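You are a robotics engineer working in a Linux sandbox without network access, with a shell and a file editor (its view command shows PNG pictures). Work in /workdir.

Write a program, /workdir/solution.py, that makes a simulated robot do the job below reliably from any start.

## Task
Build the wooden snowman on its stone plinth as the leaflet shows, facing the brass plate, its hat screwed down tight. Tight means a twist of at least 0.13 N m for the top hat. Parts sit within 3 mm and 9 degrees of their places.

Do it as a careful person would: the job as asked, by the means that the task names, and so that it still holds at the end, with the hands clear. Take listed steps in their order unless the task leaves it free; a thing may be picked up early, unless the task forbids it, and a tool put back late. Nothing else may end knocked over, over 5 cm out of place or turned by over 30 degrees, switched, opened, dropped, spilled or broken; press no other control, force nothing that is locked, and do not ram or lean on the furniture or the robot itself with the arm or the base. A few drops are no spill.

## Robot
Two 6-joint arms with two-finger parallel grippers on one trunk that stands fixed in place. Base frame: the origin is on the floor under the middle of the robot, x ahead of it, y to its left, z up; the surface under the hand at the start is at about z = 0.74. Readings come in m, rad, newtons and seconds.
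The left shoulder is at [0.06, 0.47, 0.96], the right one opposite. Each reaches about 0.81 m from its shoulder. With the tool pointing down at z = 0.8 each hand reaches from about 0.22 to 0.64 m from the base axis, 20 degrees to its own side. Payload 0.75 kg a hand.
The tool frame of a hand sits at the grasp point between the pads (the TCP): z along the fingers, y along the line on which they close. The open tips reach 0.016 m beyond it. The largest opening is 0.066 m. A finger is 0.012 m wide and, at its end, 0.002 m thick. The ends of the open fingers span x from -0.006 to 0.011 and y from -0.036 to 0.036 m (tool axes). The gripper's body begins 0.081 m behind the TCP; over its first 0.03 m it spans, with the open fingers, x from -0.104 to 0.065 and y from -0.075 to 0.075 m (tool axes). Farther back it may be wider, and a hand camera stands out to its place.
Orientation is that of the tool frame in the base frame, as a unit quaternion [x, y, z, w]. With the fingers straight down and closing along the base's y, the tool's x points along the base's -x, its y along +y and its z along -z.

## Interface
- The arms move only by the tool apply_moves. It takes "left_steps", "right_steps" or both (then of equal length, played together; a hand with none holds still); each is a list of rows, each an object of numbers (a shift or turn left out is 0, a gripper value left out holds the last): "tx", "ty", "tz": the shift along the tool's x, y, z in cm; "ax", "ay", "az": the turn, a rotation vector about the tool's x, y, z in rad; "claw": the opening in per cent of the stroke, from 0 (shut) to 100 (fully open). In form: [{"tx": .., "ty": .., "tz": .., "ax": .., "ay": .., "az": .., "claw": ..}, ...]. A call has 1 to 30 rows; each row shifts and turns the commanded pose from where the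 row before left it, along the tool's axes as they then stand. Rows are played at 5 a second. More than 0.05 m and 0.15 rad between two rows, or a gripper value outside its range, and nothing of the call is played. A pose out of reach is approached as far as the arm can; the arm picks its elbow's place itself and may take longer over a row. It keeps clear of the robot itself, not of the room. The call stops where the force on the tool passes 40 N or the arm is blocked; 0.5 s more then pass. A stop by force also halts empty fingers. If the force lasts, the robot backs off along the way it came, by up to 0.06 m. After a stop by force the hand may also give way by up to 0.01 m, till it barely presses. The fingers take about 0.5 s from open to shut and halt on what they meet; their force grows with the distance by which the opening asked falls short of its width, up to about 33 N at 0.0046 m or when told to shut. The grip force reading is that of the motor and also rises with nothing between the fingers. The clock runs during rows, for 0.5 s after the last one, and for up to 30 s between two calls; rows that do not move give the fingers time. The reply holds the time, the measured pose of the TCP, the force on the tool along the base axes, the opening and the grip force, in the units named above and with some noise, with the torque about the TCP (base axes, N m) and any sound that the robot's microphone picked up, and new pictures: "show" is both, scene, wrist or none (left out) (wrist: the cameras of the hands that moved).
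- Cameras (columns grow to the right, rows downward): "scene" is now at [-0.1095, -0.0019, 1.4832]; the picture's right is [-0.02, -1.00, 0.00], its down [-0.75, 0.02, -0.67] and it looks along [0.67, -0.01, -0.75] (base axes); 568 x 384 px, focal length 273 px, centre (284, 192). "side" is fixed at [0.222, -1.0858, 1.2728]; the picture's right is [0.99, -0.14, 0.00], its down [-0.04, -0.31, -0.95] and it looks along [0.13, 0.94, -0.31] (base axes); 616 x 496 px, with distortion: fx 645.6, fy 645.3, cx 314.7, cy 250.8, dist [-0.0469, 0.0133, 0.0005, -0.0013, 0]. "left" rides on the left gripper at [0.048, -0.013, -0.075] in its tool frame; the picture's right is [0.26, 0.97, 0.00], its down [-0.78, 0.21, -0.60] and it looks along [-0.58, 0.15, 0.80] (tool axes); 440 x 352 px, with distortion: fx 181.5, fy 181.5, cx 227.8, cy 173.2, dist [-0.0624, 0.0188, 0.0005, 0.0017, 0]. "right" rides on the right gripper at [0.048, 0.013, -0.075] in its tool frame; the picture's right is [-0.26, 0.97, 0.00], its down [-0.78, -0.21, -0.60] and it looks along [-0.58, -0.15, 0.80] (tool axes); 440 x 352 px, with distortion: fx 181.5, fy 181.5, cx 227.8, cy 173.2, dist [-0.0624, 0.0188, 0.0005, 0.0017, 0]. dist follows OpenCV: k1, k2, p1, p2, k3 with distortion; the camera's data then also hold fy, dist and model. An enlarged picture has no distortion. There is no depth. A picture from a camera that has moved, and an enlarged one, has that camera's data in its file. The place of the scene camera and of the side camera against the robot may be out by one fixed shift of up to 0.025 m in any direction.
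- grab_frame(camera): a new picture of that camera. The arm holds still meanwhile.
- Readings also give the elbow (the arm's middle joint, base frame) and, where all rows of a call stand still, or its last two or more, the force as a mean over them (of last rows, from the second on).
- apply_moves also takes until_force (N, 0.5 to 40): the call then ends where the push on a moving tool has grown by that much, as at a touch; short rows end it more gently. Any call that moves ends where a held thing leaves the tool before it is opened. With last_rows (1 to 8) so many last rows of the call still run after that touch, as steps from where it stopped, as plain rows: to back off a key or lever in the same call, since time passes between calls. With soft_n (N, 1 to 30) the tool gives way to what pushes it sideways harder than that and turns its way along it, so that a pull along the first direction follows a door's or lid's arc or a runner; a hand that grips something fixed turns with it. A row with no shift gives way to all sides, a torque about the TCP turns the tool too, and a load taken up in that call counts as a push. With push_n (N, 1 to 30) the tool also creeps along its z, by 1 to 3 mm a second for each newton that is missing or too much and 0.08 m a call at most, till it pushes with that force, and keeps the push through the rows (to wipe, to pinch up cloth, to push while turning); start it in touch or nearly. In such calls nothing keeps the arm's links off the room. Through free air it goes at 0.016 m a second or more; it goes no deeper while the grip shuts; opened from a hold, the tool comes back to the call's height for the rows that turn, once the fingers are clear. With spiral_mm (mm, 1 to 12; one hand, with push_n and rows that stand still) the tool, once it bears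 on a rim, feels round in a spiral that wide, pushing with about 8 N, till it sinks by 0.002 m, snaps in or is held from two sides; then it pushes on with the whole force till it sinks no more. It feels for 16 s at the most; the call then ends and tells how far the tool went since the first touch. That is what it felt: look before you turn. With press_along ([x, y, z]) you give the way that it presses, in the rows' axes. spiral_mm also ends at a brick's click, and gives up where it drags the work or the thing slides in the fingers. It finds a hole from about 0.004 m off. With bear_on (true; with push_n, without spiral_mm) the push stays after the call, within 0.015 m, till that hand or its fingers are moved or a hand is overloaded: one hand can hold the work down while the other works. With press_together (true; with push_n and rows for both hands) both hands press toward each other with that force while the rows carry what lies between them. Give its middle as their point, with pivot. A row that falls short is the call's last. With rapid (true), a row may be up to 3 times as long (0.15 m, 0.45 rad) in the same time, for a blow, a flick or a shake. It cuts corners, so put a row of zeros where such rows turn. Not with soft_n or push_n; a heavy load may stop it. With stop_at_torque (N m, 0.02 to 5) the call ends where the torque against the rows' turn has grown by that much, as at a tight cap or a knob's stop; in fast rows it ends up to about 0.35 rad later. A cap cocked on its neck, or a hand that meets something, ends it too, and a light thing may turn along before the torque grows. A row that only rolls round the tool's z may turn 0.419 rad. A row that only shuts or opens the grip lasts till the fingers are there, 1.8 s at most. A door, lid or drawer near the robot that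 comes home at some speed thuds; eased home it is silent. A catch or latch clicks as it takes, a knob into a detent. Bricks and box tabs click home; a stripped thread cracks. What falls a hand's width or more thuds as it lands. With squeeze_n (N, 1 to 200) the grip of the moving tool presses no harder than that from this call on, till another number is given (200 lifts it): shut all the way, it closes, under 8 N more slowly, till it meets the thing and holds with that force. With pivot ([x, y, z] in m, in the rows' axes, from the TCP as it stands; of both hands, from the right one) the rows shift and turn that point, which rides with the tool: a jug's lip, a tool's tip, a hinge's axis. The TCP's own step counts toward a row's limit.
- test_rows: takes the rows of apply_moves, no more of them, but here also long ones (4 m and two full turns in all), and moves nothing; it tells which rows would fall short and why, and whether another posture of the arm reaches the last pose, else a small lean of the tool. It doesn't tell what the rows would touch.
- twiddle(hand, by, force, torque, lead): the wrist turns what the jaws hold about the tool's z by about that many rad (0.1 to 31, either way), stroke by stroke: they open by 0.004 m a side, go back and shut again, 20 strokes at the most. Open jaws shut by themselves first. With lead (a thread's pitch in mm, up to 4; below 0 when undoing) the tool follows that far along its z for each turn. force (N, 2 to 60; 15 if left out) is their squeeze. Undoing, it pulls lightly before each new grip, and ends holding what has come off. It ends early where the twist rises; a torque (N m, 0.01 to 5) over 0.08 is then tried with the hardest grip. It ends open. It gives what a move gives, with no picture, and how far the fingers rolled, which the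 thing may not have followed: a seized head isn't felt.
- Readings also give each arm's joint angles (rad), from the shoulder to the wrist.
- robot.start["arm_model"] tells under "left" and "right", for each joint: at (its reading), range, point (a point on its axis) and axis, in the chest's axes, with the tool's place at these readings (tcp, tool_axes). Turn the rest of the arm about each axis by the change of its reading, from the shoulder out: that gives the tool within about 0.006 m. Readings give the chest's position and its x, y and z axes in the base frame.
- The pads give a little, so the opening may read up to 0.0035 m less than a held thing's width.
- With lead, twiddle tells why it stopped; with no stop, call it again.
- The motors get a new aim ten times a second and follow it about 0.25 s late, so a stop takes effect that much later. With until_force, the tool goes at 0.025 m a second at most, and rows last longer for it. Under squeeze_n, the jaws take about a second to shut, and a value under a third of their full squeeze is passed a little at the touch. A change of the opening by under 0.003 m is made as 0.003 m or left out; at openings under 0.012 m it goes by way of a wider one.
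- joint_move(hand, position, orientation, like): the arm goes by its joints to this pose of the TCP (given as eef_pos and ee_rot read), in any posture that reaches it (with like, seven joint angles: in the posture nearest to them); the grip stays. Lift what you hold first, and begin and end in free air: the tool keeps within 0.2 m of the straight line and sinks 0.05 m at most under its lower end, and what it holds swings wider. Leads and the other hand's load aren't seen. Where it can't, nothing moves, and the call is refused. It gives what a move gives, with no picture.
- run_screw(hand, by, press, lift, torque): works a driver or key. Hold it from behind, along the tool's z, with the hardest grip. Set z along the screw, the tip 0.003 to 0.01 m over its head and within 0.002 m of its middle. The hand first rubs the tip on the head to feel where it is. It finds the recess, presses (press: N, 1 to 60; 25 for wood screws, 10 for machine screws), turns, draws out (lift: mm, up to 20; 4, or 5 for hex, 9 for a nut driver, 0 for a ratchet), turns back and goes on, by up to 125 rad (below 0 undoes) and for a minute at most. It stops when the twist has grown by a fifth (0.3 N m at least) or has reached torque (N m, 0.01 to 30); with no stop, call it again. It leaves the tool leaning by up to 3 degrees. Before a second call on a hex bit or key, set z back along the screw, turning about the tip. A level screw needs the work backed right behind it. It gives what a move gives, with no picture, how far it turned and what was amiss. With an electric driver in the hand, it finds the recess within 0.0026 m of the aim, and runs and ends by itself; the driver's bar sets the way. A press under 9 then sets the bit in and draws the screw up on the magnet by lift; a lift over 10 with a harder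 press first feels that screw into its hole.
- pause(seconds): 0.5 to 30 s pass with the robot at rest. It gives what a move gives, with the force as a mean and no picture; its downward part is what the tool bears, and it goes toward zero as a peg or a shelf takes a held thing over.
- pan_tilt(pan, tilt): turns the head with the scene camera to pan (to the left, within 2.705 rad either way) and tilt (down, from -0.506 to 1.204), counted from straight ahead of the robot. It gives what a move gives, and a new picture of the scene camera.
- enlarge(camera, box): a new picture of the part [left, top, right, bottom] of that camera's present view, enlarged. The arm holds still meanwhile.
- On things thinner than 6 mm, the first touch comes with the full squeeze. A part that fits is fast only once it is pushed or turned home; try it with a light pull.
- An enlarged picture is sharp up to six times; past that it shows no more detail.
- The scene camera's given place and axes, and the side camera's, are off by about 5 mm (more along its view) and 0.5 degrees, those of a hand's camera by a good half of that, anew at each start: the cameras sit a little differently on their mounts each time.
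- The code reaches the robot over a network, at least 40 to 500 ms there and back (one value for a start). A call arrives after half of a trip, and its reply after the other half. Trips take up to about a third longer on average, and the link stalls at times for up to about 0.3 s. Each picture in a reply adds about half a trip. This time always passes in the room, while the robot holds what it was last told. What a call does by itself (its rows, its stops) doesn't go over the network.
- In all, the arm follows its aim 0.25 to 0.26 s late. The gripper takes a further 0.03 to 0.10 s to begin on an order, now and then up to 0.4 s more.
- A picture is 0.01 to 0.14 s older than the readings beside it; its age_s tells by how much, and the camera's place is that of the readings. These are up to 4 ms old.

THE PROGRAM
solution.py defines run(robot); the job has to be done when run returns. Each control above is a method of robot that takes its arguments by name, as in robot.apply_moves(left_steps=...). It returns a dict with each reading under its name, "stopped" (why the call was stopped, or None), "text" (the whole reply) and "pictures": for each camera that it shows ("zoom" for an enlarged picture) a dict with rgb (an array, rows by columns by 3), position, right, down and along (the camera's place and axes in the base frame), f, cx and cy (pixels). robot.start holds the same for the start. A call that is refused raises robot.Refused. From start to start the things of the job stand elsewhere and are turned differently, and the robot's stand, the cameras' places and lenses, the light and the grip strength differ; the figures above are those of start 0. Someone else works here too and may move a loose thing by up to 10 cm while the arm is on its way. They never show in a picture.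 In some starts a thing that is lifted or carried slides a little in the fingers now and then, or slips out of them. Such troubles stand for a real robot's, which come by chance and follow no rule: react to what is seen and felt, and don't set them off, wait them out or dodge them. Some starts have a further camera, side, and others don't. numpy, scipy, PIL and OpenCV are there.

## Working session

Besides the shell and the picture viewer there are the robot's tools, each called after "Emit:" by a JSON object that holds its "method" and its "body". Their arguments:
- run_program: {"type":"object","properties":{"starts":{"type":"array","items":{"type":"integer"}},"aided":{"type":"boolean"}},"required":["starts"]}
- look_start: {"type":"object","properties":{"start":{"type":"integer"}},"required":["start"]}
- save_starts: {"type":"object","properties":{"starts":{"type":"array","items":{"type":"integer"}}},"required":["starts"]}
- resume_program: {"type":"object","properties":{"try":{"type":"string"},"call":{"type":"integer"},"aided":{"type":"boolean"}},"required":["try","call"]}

Start 0 reads:
time: 0.0
left_eef_pos: [0.261, 0.1269, 1.0771]
left_ee_rot: [0.0, 1.0, 0.005, -0.002]
left_force: [0.5, -0.7, -0.8]
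left_wrist_torque: [-0.02, 0.01, 0.0]
left_grip_width: 0.0659
left_gripper_force: 0.0
left_joint angles: [1.042, 0.14, 0.0, 1.337, -0.002, 1.674, 1.042]
left_elbow: [0.1111, 0.383, 1.2491]
right_eef_pos: [0.3162, -0.1587, 1.0863]
right_ee_rot: [-0.001, 1.0, -0.004, -0.004]
right_force: [-0.3, -0.2, -0.2]
right_wrist_torque: [-0.02, 0.02, 0.02]
right_grip_width: 0.0659
right_gripper_force: 0.0
right_joint angles: [0.881, 0.166, 0.0, 1.272, 0.002, 1.716, 0.88]
right_elbow: [0.1289, -0.387, 1.246]
chest position: [0.0002, -0.0001, 0.9601]
chest axes: [[1.0, -0.0002, 0.0], [0.0002, 1.0, 0.0], [0.0, 0.0, 1.0]]
head pan, tilt: [-0.019, 0.843]
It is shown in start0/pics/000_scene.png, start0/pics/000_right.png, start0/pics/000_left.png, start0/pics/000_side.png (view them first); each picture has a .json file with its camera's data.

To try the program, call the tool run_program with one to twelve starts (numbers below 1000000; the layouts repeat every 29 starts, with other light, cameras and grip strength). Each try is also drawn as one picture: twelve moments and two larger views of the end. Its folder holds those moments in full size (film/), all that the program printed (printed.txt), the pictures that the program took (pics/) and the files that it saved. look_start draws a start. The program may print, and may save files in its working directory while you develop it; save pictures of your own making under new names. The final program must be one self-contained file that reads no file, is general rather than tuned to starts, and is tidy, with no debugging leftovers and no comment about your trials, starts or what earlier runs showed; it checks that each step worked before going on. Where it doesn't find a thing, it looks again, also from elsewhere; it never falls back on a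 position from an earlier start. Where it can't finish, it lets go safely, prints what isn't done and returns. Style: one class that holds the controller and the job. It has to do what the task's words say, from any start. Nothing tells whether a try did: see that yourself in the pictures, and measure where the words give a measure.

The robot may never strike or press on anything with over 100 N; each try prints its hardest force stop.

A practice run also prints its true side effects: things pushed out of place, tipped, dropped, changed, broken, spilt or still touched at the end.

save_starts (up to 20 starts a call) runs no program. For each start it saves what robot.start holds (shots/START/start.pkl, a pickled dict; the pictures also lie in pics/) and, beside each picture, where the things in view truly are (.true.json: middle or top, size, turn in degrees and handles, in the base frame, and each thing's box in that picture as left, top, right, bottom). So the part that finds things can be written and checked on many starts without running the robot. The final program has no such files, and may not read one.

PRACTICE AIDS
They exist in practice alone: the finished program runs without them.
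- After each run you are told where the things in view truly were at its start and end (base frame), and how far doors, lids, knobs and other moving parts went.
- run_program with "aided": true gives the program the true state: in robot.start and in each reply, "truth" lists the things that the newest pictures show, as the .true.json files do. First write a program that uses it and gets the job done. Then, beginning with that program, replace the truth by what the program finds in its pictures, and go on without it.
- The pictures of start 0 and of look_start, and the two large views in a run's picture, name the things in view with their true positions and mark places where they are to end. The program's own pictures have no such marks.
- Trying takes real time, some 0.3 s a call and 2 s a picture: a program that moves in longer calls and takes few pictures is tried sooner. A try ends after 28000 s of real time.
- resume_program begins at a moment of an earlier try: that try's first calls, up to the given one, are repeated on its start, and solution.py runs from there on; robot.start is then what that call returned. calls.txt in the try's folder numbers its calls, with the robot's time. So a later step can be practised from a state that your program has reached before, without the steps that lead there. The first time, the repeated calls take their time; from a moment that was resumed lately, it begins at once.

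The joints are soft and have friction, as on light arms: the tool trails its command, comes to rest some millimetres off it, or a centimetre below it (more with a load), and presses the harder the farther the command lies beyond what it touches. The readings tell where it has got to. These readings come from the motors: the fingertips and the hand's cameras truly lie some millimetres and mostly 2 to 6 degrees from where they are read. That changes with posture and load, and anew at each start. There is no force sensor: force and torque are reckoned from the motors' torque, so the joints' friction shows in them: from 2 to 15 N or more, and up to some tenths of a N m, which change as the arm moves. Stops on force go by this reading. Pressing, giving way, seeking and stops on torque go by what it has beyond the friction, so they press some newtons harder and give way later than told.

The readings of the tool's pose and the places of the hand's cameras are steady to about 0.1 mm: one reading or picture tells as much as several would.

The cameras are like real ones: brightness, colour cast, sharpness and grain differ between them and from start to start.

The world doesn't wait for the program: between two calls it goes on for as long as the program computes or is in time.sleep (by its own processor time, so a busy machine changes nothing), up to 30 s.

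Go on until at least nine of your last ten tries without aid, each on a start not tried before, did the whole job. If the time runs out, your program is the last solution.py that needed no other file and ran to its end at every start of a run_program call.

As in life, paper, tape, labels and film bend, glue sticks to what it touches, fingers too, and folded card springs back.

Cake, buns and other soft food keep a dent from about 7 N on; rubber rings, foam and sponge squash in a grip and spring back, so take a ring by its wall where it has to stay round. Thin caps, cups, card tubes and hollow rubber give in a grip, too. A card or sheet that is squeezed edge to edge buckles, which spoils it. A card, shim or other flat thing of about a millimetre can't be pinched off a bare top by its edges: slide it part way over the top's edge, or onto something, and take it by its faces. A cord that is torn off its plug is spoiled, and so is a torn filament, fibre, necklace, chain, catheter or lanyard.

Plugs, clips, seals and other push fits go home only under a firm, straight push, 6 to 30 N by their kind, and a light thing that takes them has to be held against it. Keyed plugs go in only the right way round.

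```bash
cd /workdir; ls -laR . | head -50; cat start0/pics/*.json; nproc; free -g; python3 -V; python3 -c "import cv2, scipy, numpy; print(cv2.__version__, scipy.__version__, numpy.__version__)"; pip list 2>/dev/null
```

```text
.:
total 16
drwxr-xr-x  4 agent agent 4096 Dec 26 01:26 .
drwxr-xr-x 22 root  root  4096 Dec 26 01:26 ..
drwxr-xr-x  2 agent agent 4096 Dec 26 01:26 pics
drwxr-xr-x  3 agent agent 4096 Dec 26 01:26 start0

./pics:
total 8
drwxr-xr-x 2 agent agent 4096 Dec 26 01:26 .
drwxr-xr-x 4 agent agent 4096 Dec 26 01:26 ..

./start0:
total 12
drwxr-xr-x 3 agent agent 4096 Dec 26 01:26 .
drwxr-xr-x 4 agent agent 4096 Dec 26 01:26 ..
drwxr-xr-x 2 agent agent 4096 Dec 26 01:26 pics

./start0/pics:
total 1228
drwxr-xr-x 2 agent agent   4096 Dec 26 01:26 .
drwxr-xr-x 3 agent agent   4096 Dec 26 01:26 ..
-rw-r--r-- 1 agent agent    275 Jan  1  1970 000_left.json
-rw-r--r-- 1 agent agent 221580 Jan  1  1970 000_left.png
-rw-r--r-- 1 agent agent    279 Jan  1  1970 000_right.json
-rw-r--r-- 1 agent agent 208535 Jan  1  1970 000_right.png
-rw-r--r-- 1 agent agent    201 Jan  1  1970 000_scene.json
-rw-r--r-- 1 agent agent 301900 Jan  1  1970 000_scene.png
-rw-r--r-- 1 agent agent    277 Jan  1  1970 000_side.json
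-rw-r--r-- 1 agent agent 491552 Jan  1  1970 000_side.png
{"position": [0.2118, 0.1138, 1.152], "right": [-0.2554, 0.9668, 0.0105], "down": [0.7772, 0.1989, 0.5971], "along": [0.5751, 0.1606, -0.8021], "f": 181.5, "cx": 227.8, "cy": 173.2, "fy": 181.5, "dist": [-0.0624, 0.0188, 0.0005, 0.0017, 0], "model": "radial", "age_s": 0.039}{"position": [0.2688, -0.1458, 1.1608], "right": [0.2555, 0.9667, -0.0093], "down": [0.7802, -0.2004, 0.5924], "along": [0.5708, -0.1587, -0.8056], "f": 181.5, "cx": 227.8, "cy": 173.2, "fy": 181.5, "dist": [-0.0624, 0.0188, 0.0005, 0.0017, 0], "model": "radial", "age_s": 0.029}{"position": [-0.1095, -0.0019, 1.4832], "right": [-0.0202, -0.9998, 0.0], "down": [-0.7462, 0.0151, -0.6655], "along": [0.6654, -0.0134, -0.7464], "f": 272.6, "cx": 284.0, "cy": 192.0, "age_s": 0.047}{"position": [0.222, -1.0858, 1.2728], "right": [0.9899, -0.1418, 0.0], "down": [-0.0445, -0.3107, -0.9495], "along": [0.1347, 0.9399, -0.3139], "f": 645.6, "cx": 314.7, "cy": 250.8, "fy": 645.3, "dist": [-0.0469, 0.0133, 0.0005, -0.0013, 0], "model": "radial", "age_s": 0.059}2
               total        used        free      shared  buff/cache   available
Mem:               3           0           3           0           0           3
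Swap:              0           0           0
Python 3.13.15
4.12.0 1.16.1 2.3.5
```

View /workdir/start0/pics/000_scene.png

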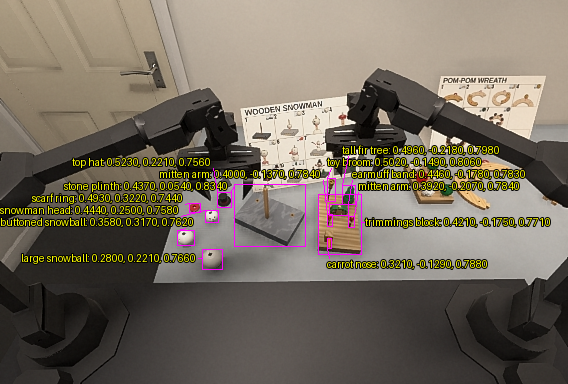

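View /workdir/start0/pics/000_right.png

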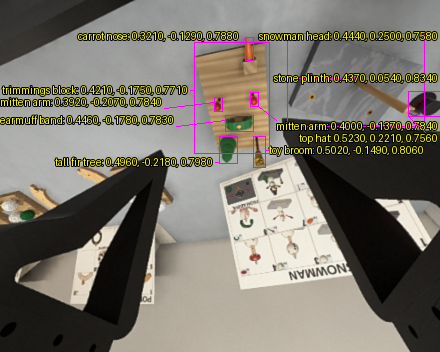

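View /workdir/start0/pics/000_left.png

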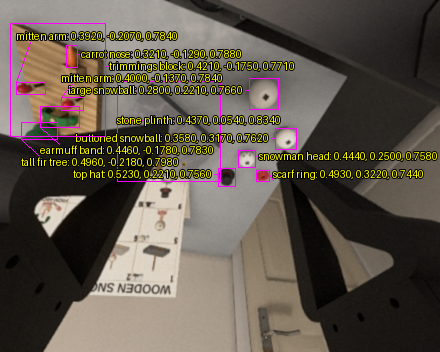

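View /workdir/start0/pics/000_side.png

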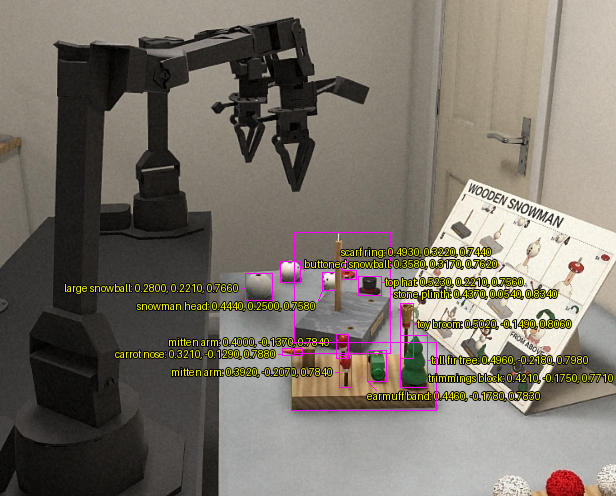

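Emit:
{"method": "save_starts", "body": {"starts": [0,1,2,3,4,5,6,7,8,9,10,11,12,13,14,15,16,17,18,19]}}

```text
shots/0: start.pkl, pics/000_scene.true.json, pics/000_right.true.json, pics/000_left.true.json, pics/000_side.true.json
shots/1: start.pkl, pics/000_scene.true.json, pics/000_right.true.json, pics/000_left.true.json, pics/000_side.true.json
shots/2: start.pkl, pics/000_scene.true.json, pics/000_right.true.json, pics/000_left.true.json, pics/000_side.true.json
shots/3: start.pkl, pics/000_scene.true.json, pics/000_right.true.json, pics/000_left.true.json, pics/000_side.true.json
shots/4: start.pkl, pics/000_scene.true.json, pics/000_right.true.json, pics/000_left.true.json, pics/000_side.true.json
shots/5: start.pkl, pics/000_scene.true.json, pics/000_right.true.json, pics/000_left.true.json, pics/000_side.true.json
shots/6: start.pkl, pics/000_scene.true.json, pics/000_right.true.json, pics/000_left.true.json, pics/000_side.true.json
shots/7: start.pkl, pics/000_scene.true.json, pics/000_right.true.json, pics/000_left.true.json, pics/000_side.true.json
shots/8: start.pkl, pics/000_scene.true.json, pics/000_right.true.json, pics/000_left.true.json, pics/000_side.true.json
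shots/9: start.pkl, pics/000_scene.true.json, pics/000_right.true.json, pics/000_left.true.json, pics/000_side.true.json
shots/10: start.pkl, pics/000_scene.true.json, pics/000_right.true.json, pics/000_left.true.json, pics/000_side.true.json
shots/11: start.pkl, pics/000_scene.true.json, pics/000_right.true.json, pics/000_left.true.json, pics/000_side.true.json
shots/12: start.pkl, pics/000_scene.true.json, pics/000_right.true.json, pics/000_left.true.json, pics/000_side.true.json
shots/13: start.pkl, pics/000_scene.true.json, pics/000_right.true.json, pics/000_left.true.json, pics/000_side.true.json
shots/14: start.pkl, pics/000_scene.true.json, pics/000_right.true.json, pics/000_left.true.json, pics/000_side.true.json
shots/15: start.pkl, pics/000_scene.true.json, pics/000_right.true.json, pics/000_left.true.json, pics/000_side.true.json
shots/16: start.pkl, pics/000_scene.true.json, pics/000_right.true.json, pics/000_left.true.json, pics/000_side.true.json
shots/17: start.pkl, pics/000_scene.true.json, pics/000_right.true.json, pics/000_left.true.json, pics/000_side.true.json
shots/18: start.pkl, pics/000_scene.true.json, pics/000_right.true.json, pics/000_left.true.json, pics/000_side.true.json
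shots/19: start.pkl, pics/000_scene.true.json, pics/000_right.true.json, pics/000_left.true.json, pics/000_side.true.json
```

```bash
cd /workdir; cat > solution.py <<'E'
def run(robot):
    print(robot.start.keys())
    for k,v in robot.start.items():
        if k!='pictures': print(k, v)
    r=robot.enlarge(camera='scene', box=[235,90,375,190])
    print(r['text'])
    r=robot.enlarge(camera='scene', box=[160,170,300,280])
    r=robot.enlarge(camera='scene', box=[290,170,400,270])
    r=robot.enlarge(camera='side', box=[410,170,616,420])
    r=robot.enlarge(camera='side', box=[280,290,450,420])
    r=robot.enlarge(camera='side', box=[230,220,400,370])
    r=robot.enlarge(camera='right', box=[210,140,370,300])
E
```

```text
(no output)
```

Emit:
{"method": "run_program", "body": {"starts": [0], "aided": true}}

```text
start 0: the program ran to its end; ended at 2 s after 7 calls; force stops 0; side effects: none; picture: runs/002_start0/film.png
truly, at the start (base frame, m): stone plinth middle [0.437, 0.054, 0.834], turned 61.0 degrees; large snowball middle [0.28, 0.221, 0.766], turned -107.0 degrees; buttoned snowball middle [0.358, 0.317, 0.762], turned 147.0 degrees; snowman head middle [0.444, 0.25, 0.758], turned -66.0 degrees; scarf ring middle [0.493, 0.322, 0.744], turned 54.0 degrees; earmuff band middle [0.446, -0.178, 0.783], turned -96.0 degrees; carrot nose middle [0.321, -0.129, 0.788], turned -96.0 degrees; mitten arm middle [0.4, -0.137, 0.784], turned -96.0 degrees; mitten arm middle [0.392, -0.207, 0.784], turned -96.0 degrees; toy broom middle [0.502, -0.149, 0.806], turned -96.0 degrees; tall fir tree middle [0.496, -0.218, 0.798], turned -96.0 degrees; top hat middle [0.523, 0.221, 0.756], turned -116.0 degrees; trimmings block middle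 [0.421, -0.175, 0.771], turned -96.0 degrees
truly, at the end (base frame, m): stone plinth middle [0.437, 0.054, 0.834], turned 61.0 degrees; large snowball middle [0.28, 0.221, 0.766], turned -107.0 degrees; buttoned snowball middle [0.358, 0.317, 0.762], turned 147.0 degrees; snowman head middle [0.444, 0.25, 0.758], turned -66.0 degrees; scarf ring middle [0.493, 0.322, 0.744], turned 54.0 degrees; earmuff band middle [0.446, -0.178, 0.783], turned -96.0 degrees; carrot nose middle [0.321, -0.129, 0.788], turned -96.0 degrees; mitten arm middle [0.4, -0.137, 0.784], turned -96.0 degrees; mitten arm middle [0.392, -0.207, 0.784], turned -96.0 degrees; toy broom middle [0.502, -0.149, 0.806], turned -96.0 degrees; tall fir tree middle [0.496, -0.218, 0.798], turned -96.0 degrees; top hat middle [0.523, 0.221, 0.756], turned -116.0 degrees; trimmings block middle [0.421, -0.175, 0.771], turned -96.0 degrees
, 0.042], 'yaw': -96.0, 'tilt': 88, 'foot_top_z': [0.781, 0.795]}, {'name': 'mitten arm', 'centre': [0.4, -0.137, 0.784], 'size': [0.014, 0.014, 0.064], 'yaw': -96.0, 'tilt': 0, 'foot_top_z': [0.752, 0.816]}, {'name': 'mitten arm', 'centre': [0.392, -0.207, 0.784], 'size': [0.014, 0.014, 0.064], 'yaw': -96.0, 'tilt': 0, 'foot_top_z': [0.752, 0.816]}, {'name': 'toy broom', 'centre': [0.502, -0.149, 0.806], 'size': [0.021, 0.021, 0.12], 'yaw': -96.0, 'tilt': 2, 'foot_top_z': [0.746, 0.867]}, {'name': 'tall fir tree', 'centre': [0.496, -0.218, 0.798], 'size': [0.042, 0.042, 0.099], 'yaw': -96.0, 'tilt': 0, 'foot_top_z': [0.749, 0.848]}, {'name': 'top hat', 'centre': [0.523, 0.221, 0.756], 'size': [0.05, 0.05, 0.032], 'yaw': -116.0, 'tilt': 0, 'foot_top_z': [0.74, 0.772]}, {'name': 'trimmings block', 'centre': [0.421, -0.175, 0.771], 'size': [0.13, 0.22, 0.062], 'yaw':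 -96.0, 'tilt': 0, 'foot_top_z': [0.74, 0.802]}]
arm_model {'left': {'at': [1.04214, 0.13998, 0.0, 1.33762, -0.00157, 1.67429, 1.04179], 'range': [[-3.05433, 3.05433], [-1.81514, 1.22173], [0.0, 0.0], [0.03491, 3.10669], [-3.05433, 3.05433], [-1.8326, 2.19911], [-3.05433, 3.05433]], 'point': [[0.06, 0.47, -0.048], [0.06, 0.47, 0.0], [0.06, 0.47, 0.0], [0.1108, 0.383, 0.2888], [0.2113, 0.211, 0.3074], [0.2615, 0.125, 0.3167], [0.2611, 0.126, 0.212]], 'axis': [[0.0, 0.0, -1.0], [0.8635, 0.5043, 0.0], [0.0, 0.0, 0.0], [0.8635, 0.5043, 0.0], [-0.5021, 0.8598, -0.0931], [0.8634, 0.5044, 0.0016], [0.0037, -0.0096, 0.9999]], 'slides': [False, False, False, False, False, False, False], 'tcp': [0.2608, 0.1269, 0.117], 'tool_axes': [[-1.0, -0.0005, 0.0029], [-0.0005, 1.0, 0.0096], [-0.0029, 0.0096, -1.0]]}, 'right': {'at': [0.88157, 0.16546, 0.0, 1.27217, 0.00122, 1.71601, 0.87947], 'range': [[-3.05433, 3.05433], [-1.81514, 1.22173], [0.0, 0.0], [0.03491, 3.10669], [-3.05433, 3.05433], [-1.8326, 2.19911], [-3.05433, 3.05433]], 'point': [[0.06, -0.47, -0.0481], [0.06, -0.47, 0.0], [0.06, -0.47, 0.0], [0.1288, -0.3865, 0.2861], [0.2548, -0.2336, 0.3127], [0.3179, -0.1571, 0.326], [0.317, -0.158, 0.2212]], 'axis': [[0.0, 0.0, 1.0], [-0.7717, 0.6359, 0.0], [0.0, 0.0, 0.0], [-0.7717, 0.6359, 0.0], [0.6303, 0.7649, 0.1329], [-0.7718, 0.6358, 0.0013], [-0.0085, -0.0083, -0.9999]], 'slides': [False, False, False, False, False, False, False], 'tcp': [0.3162, -0.1587, 0.1262], 'tool_axes': [[-1.0, -0.0014, 0.0077], [-0.0014, 1.0, -0.0083], [-0.0077, -0.0083, -0.9999]]}}
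3.84 times; it has an f, cx and cy of its own
```

```bash
cd /workdir; ls -R runs; cat runs/002_start0/printed.txt | cut -c1-3000; cat runs/002_start0/calls.txt; cat shots/0/pics/000_scene.true.json; ls shots/*/pics/*side.png
```

```text
runs:
002_start0

runs/002_start0:
calls.txt
film
film.png
pics
printed.txt
solution.py

runs/002_start0/film:
00_0s.png
01_0s.png
02_0s.png
03_0s.png
04_0s.png
05_0s.png
06_2s.png
07_2s.png
08_2s.png
09_2s.png
10_2s.png
11_2s.png

runs/002_start0/pics:
000_left.json
000_left.png
000_right.json
000_right.png
000_scene.json
000_scene.png
000_side.json
000_side.png
001_zoom.json
001_zoom.png
002_zoom.json
002_zoom.png
003_zoom.json
003_zoom.png
004_zoom.json
004_zoom.png
005_zoom.json
005_zoom.png
006_zoom.json
006_zoom.png
007_zoom.json
007_zoom.png
dict_keys(['stopped', 'text', 'time', 'left_eef_pos', 'left_ee_rot', 'left_force', 'left_wrist_torque', 'left_grip_width', 'left_gripper_force', 'left_joint angles', 'left_elbow', 'right_eef_pos', 'right_ee_rot', 'right_force', 'right_wrist_torque', 'right_grip_width', 'right_gripper_force', 'right_joint angles', 'right_elbow', 'chest position', 'chest axes', 'head pan, tilt', 'truth', 'pictures', 'arm_model'])
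stopped None
text time: 0.0
left_eef_pos: [0.261, 0.1269, 1.0771]
left_ee_rot: [0.0, 1.0, 0.005, -0.002]
left_force: [0.5, -0.7, -0.8]
left_wrist_torque: [-0.02, 0.01, 0.0]
left_grip_width: 0.0659
left_gripper_force: 0.0
left_joint angles: [1.042, 0.14, 0.0, 1.337, -0.002, 1.674, 1.042]
left_elbow: [0.1111, 0.383, 1.2491]
right_eef_pos: [0.3162, -0.1587, 1.0863]
right_ee_rot: [-0.001, 1.0, -0.004, -0.004]
right_force: [-0.3, -0.2, -0.2]
right_wrist_torque: [-0.02, 0.02, 0.02]
right_grip_width: 0.0659
right_gripper_force: 0.0
right_joint angles: [0.881, 0.166, 0.0, 1.272, 0.002, 1.716, 0.88]
right_elbow: [0.1289, -0.387, 1.246]
chest position: [0.0002, -0.0001, 0.9601]
chest axes: [[1.0, -0.0002, 0.0], [0.0002, 1.0, 0.0], [0.0, 0.0, 1.0]]
head pan, tilt: [-0.019, 0.843]
time 0.0
left_eef_pos [0.261, 0.1269, 1.0771]
left_ee_rot [0.0, 1.0, 0.005, -0.002]
left_force [0.5, -0.7, -0.8]
left_wrist_torque [-0.02, 0.01, 0.0]
left_grip_width 0.0659
left_gripper_force 0.0
left_joint angles [1.042, 0.14, 0.0, 1.337, -0.002, 1.674, 1.042]
left_elbow [0.1111, 0.383, 1.2491]
right_eef_pos [0.3162, -0.1587, 1.0863]
right_ee_rot [-0.001, 1.0, -0.004, -0.004]
right_force [-0.3, -0.2, -0.2]
right_wrist_torque [-0.02, 0.02, 0.02]
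right_grip_width 0.0659
right_gripper_force 0.0
right_joint angles [0.881, 0.166, 0.0, 1.272, 0.002, 1.716, 0.88]
right_elbow [0.1289, -0.387, 1.246]
chest position [0.0002, -0.0001, 0.9601]
chest axes [[1.0, -0.0002, 0.0], [0.0002, 1.0, 0.0], [0.0, 0.0, 1.0]]
head pan, tilt [-0.019, 0.843]
truth [{'name': 'stone plinth', 'centre': [0.437, 0.054, 0.834], 'size': [0.2, 0.13, 0.189], 'yaw': 61.0, 'tilt': 0, 'foot_top_z': [0.74, 0.929]}, {'name': 'large snowball', 'centre': [0.28, 0.221, 0.766], 'size': [0.058, 0.058, 0.052], 'yaw': -107.0, 'tilt': 0, 'foot_top_z': [0.74, 0.792]}, {'name': 'buttoned snowball', 'centre': [0.358, 0.317, 0.762], 'size': [0.049, 0.049, 0.043], 'yaw': 147.0, 'tilt': 0, 'foot_top_z': [0.74, 0.783]}, {'name': 'snowman head', 'centre': [0.444, 0.25, 0.758], 'size': [0.042, 0.042, 0.036], 'yaw': -66.0, 'tilt': 0, 'foot_top_z': [0.74, 0.776]}, {'name': 'scarf ring', 'centre': [0.493, 0.322, 0.744], 'size': [0.038, 0.038, 0.009], 'yaw': 54.0, 'tilt': 0, 'foot_top_z': [0.74, 0.749]}, {'name': 'earmuff band', 'centre': [0.446, -0.178, 0.783], 'size': [0.059, 0.022, 0.033], 'yaw': -96.0, 'tilt': 0, 'foot_top_z': [0.767, 0.8]}, {'name': 'carrot nose', 'centre': [0.321, -0.129, 0.788], 'size': [0.013, 0.013, 0.042], 'yaw': -96.0, 'tilt': 88, 'foot_top_z': [0.781, 0.795]}, {'name': 'mitten arm', 'centre': [0.4, -0.137, 0.784], 'size': [0.014, 0.014, 0.064], 'yaw': -96.0, 'tilt': 0, 'foot_top_z': [0.752, 0.816]}, {'name': 'mitten arm', 'centre': [0.392, -0.207, 0.784], 'size': [0.014, 0.014, 0.064], 'yaw': -96.0, 'tilt': 0, 'foot_top_z': [0.752, 0.816]}, {'name': 'toy broom', 'centre': [0.502, -0.149, 0.806], 'size': [0.021, 0.021, 0.12], 'yaw': -96.0, 'tilt': 2, 'foot_top_z': [0.746, 0.867]}, {'name': 'tall fir tree', 'centre': [0.496, -0.218, 0.798], 'size':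 [0.042, 0.042, 0.099], 'yaw': -96.0, 'tilt': 0, 'foot_top_z': [0.749, 0.848]}, {'name': 'top hat', 'centre': [0.523, 0.221, 0.756], 'size': [0.05, 0.05, 0.032], 'yaw': -116.0, 'tilt': 0, 'foot_top_z': [0.74, 0.772]}, {'name': 'trimmings block', 'centre': [0.421, -0.175, 0.771], 'size': [0.13, 0.22, 0.062], 'yaw': -96.0, 'tilt': 0, 'foot_top_z': [0.74, 0.802]}]
arm_model {'left': {'at': [1.04214, 0.13998, 0.0, 1.33762, -0.00157, 1.67429, 1.04179], 'range': [[-3.05433, 3.05433], [-1.81514, 1.22173], [0.0, 0.0], [0.03491, 3.10669], [-3.05433, 3.05433], [-1.8326, 2.19911], [-3.05433, 3.05433]], 'point': [[0.06, 0.47, -0.048], [0.06, 0.47, 0.0], [0.06, 0.47, 0.0], [0.1108, 0.383, 0.2888], [0.2113, 0.211, 0.3074], [0.2615, 0.125, 0.3167], [0.2611, 0.126, 0.212]], 'axis': [[0.0, 0.0, -1.0], [0.8635, 0.5043, 0.0], [0.0, 0.0, 0.0], [0.8635, 0.5043, 0.0], [-0.5021, 0.8598, -0.0931], [0.8634, 0.5044, 0.0016], [0.0037, -0.0096, 0.9999]], 'slides': [False, False, False, False, False, False, False], 'tcp': [0.2608, 0.1269, 0.117], 'tool_axes': [[-1.0, -0.0005, 0.0029], [-0.0005, 1.0, 0.0096], [-0.0029, 0.0096, -1.0]]}, 'right': {'at': [0.88157, 0.16546, 0.0, 1.27217, 0.00122, 1.71601, 0.87947], 'range': [[-3.05433, 3.05433], [-1.81514, 1.22173], [0.0, 0.0], [0.03491, 3.10669], [-3.05433, 3.05433], [-1.8326, 2.19911], [-3.05433, 3.05433]], 'point': [[0.06, -0.47, -0.0481], [0.06, -0.47, 0.0], [0.06, -0.47, 0.0], [0.1288, -0.3865, 0.2861], [0.2548, -0.2336, 0.3127], [0.3179, -0.1571, 0.326], [0.317, -0.158, 0.2212]], 'axis': [[0.0, 0.0, 1.0], [-0.7717, 0.6359, 0.0], [0.0, 0.0, 0.0], [-0.7717, 0.6359, 0.0], [0.6303, 0.7649, 0.1329], [-0.7718, 0.6358, 0.0013], [-0.0085, -0.0083, -0.9999]], 'slides': [False, False, False, False, False, False, False], 'tcp': [0.3162, -0.1587, 0.1262], 'tool_axes':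 [[-1.0, -0.0014, 0.0077], [-0.0014, 1.0, -0.0083], [-0.0077, -0.0083, -0.9999]]}}
3.84 times; it has an f, cx and cy of its own
1 0.1 s enlarge
2 0.5 s enlarge
3 0.8 s enlarge
4 1.2 s enlarge
5 1.5 s enlarge
6 1.9 s enlarge
7 2.2 s enlarge
{"time_s": 0.0, "things": [{"name": "stone plinth", "centre": [0.437, 0.054, 0.834], "size": [0.2, 0.13, 0.189], "yaw": 61.0, "tilt": 0, "foot_top_z": [0.74, 0.929], "box": [234, 184, 305, 246]}, {"name": "large snowball", "centre": [0.28, 0.221, 0.766], "size": [0.058, 0.058, 0.052], "yaw": -107.0, "tilt": 0, "foot_top_z": [0.74, 0.792], "box": [202, 249, 222, 269]}, {"name": "buttoned snowball", "centre": [0.358, 0.317, 0.762], "size": [0.049, 0.049, 0.043], "yaw": 147.0, "tilt": 0, "foot_top_z": [0.74, 0.783], "box": [177, 230, 194, 245]}, {"name": "snowman head", "centre": [0.444, 0.25, 0.758], "size": [0.042, 0.042, 0.036], "yaw": -66.0, "tilt": 0, "foot_top_z": [0.74, 0.776], "box": [205, 210, 218, 222]}, {"name": "scarf ring", "centre": [0.493, 0.322, 0.744], "size": [0.038, 0.038, 0.009], "yaw": 54.0, "tilt": 0, "foot_top_z": [0.74, 0.749], "box": [189, 203, 200, 212]}, {"name": "earmuff band", "centre": [0.446, -0.178, 0.783], "size": [0.059, 0.022, 0.033], "yaw": -96.0, "tilt": 0, "foot_top_z": [0.767, 0.8], "box": [329, 204, 348, 215]}, {"name": "carrot nose", "centre": [0.321, -0.129, 0.788], "size": [0.013, 0.013, 0.042], "yaw": -96.0, "tilt": 88, "foot_top_z": [0.781, 0.795], "box": [327, 238, 331, 248]}, {"name": "mitten arm", "centre": [0.4, -0.137, 0.784], "size": [0.014, 0.014, 0.064], "yaw": -96.0, "tilt": 0, "foot_top_z": [0.752, 0.816], "box": [327, 214, 332, 226]}, {"name": "mitten arm", "centre": [0.392, -0.207, 0.784], "size": [0.014, 0.014, 0.064], "yaw": -96.0, "tilt": 0, "foot_top_z": [0.752, 0.816], "box":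 [348, 216, 354, 227]}, {"name": "toy broom", "centre": [0.502, -0.149, 0.806], "size": [0.021, 0.021, 0.12], "yaw": -96.0, "tilt": 2, "foot_top_z": [0.746, 0.867], "box": [327, 178, 335, 201]}, {"name": "tall fir tree", "centre": [0.496, -0.218, 0.798], "size": [0.042, 0.042, 0.099], "yaw": -96.0, "tilt": 0, "foot_top_z": [0.749, 0.848], "box": [342, 185, 355, 204]}, {"name": "top hat", "centre": [0.523, 0.221, 0.756], "size": [0.05, 0.05, 0.032], "yaw": -116.0, "tilt": 0, "foot_top_z": [0.74, 0.772], "box": [217, 192, 231, 207]}, {"name": "trimmings block", "centre": [0.421, -0.175, 0.771], "size": [0.13, 0.22, 0.062], "yaw": -96.0, "tilt": 0, "foot_top_z": [0.74, 0.802], "box": [318, 194, 361, 254]}]}shots/0/pics/000_side.png
shots/1/pics/000_side.png
shots/10/pics/000_side.png
shots/11/pics/000_side.png
shots/12/pics/000_side.png
shots/13/pics/000_side.png
shots/14/pics/000_side.png
shots/15/pics/000_side.png
shots/16/pics/000_side.png
shots/17/pics/000_side.png
shots/18/pics/000_side.png
shots/19/pics/000_side.png
shots/2/pics/000_side.png
shots/3/pics/000_side.png
shots/4/pics/000_side.png
shots/5/pics/000_side.png
shots/6/pics/000_side.png
shots/7/pics/000_side.png
shots/8/pics/000_side.png
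shots/9/pics/000_side.png
```

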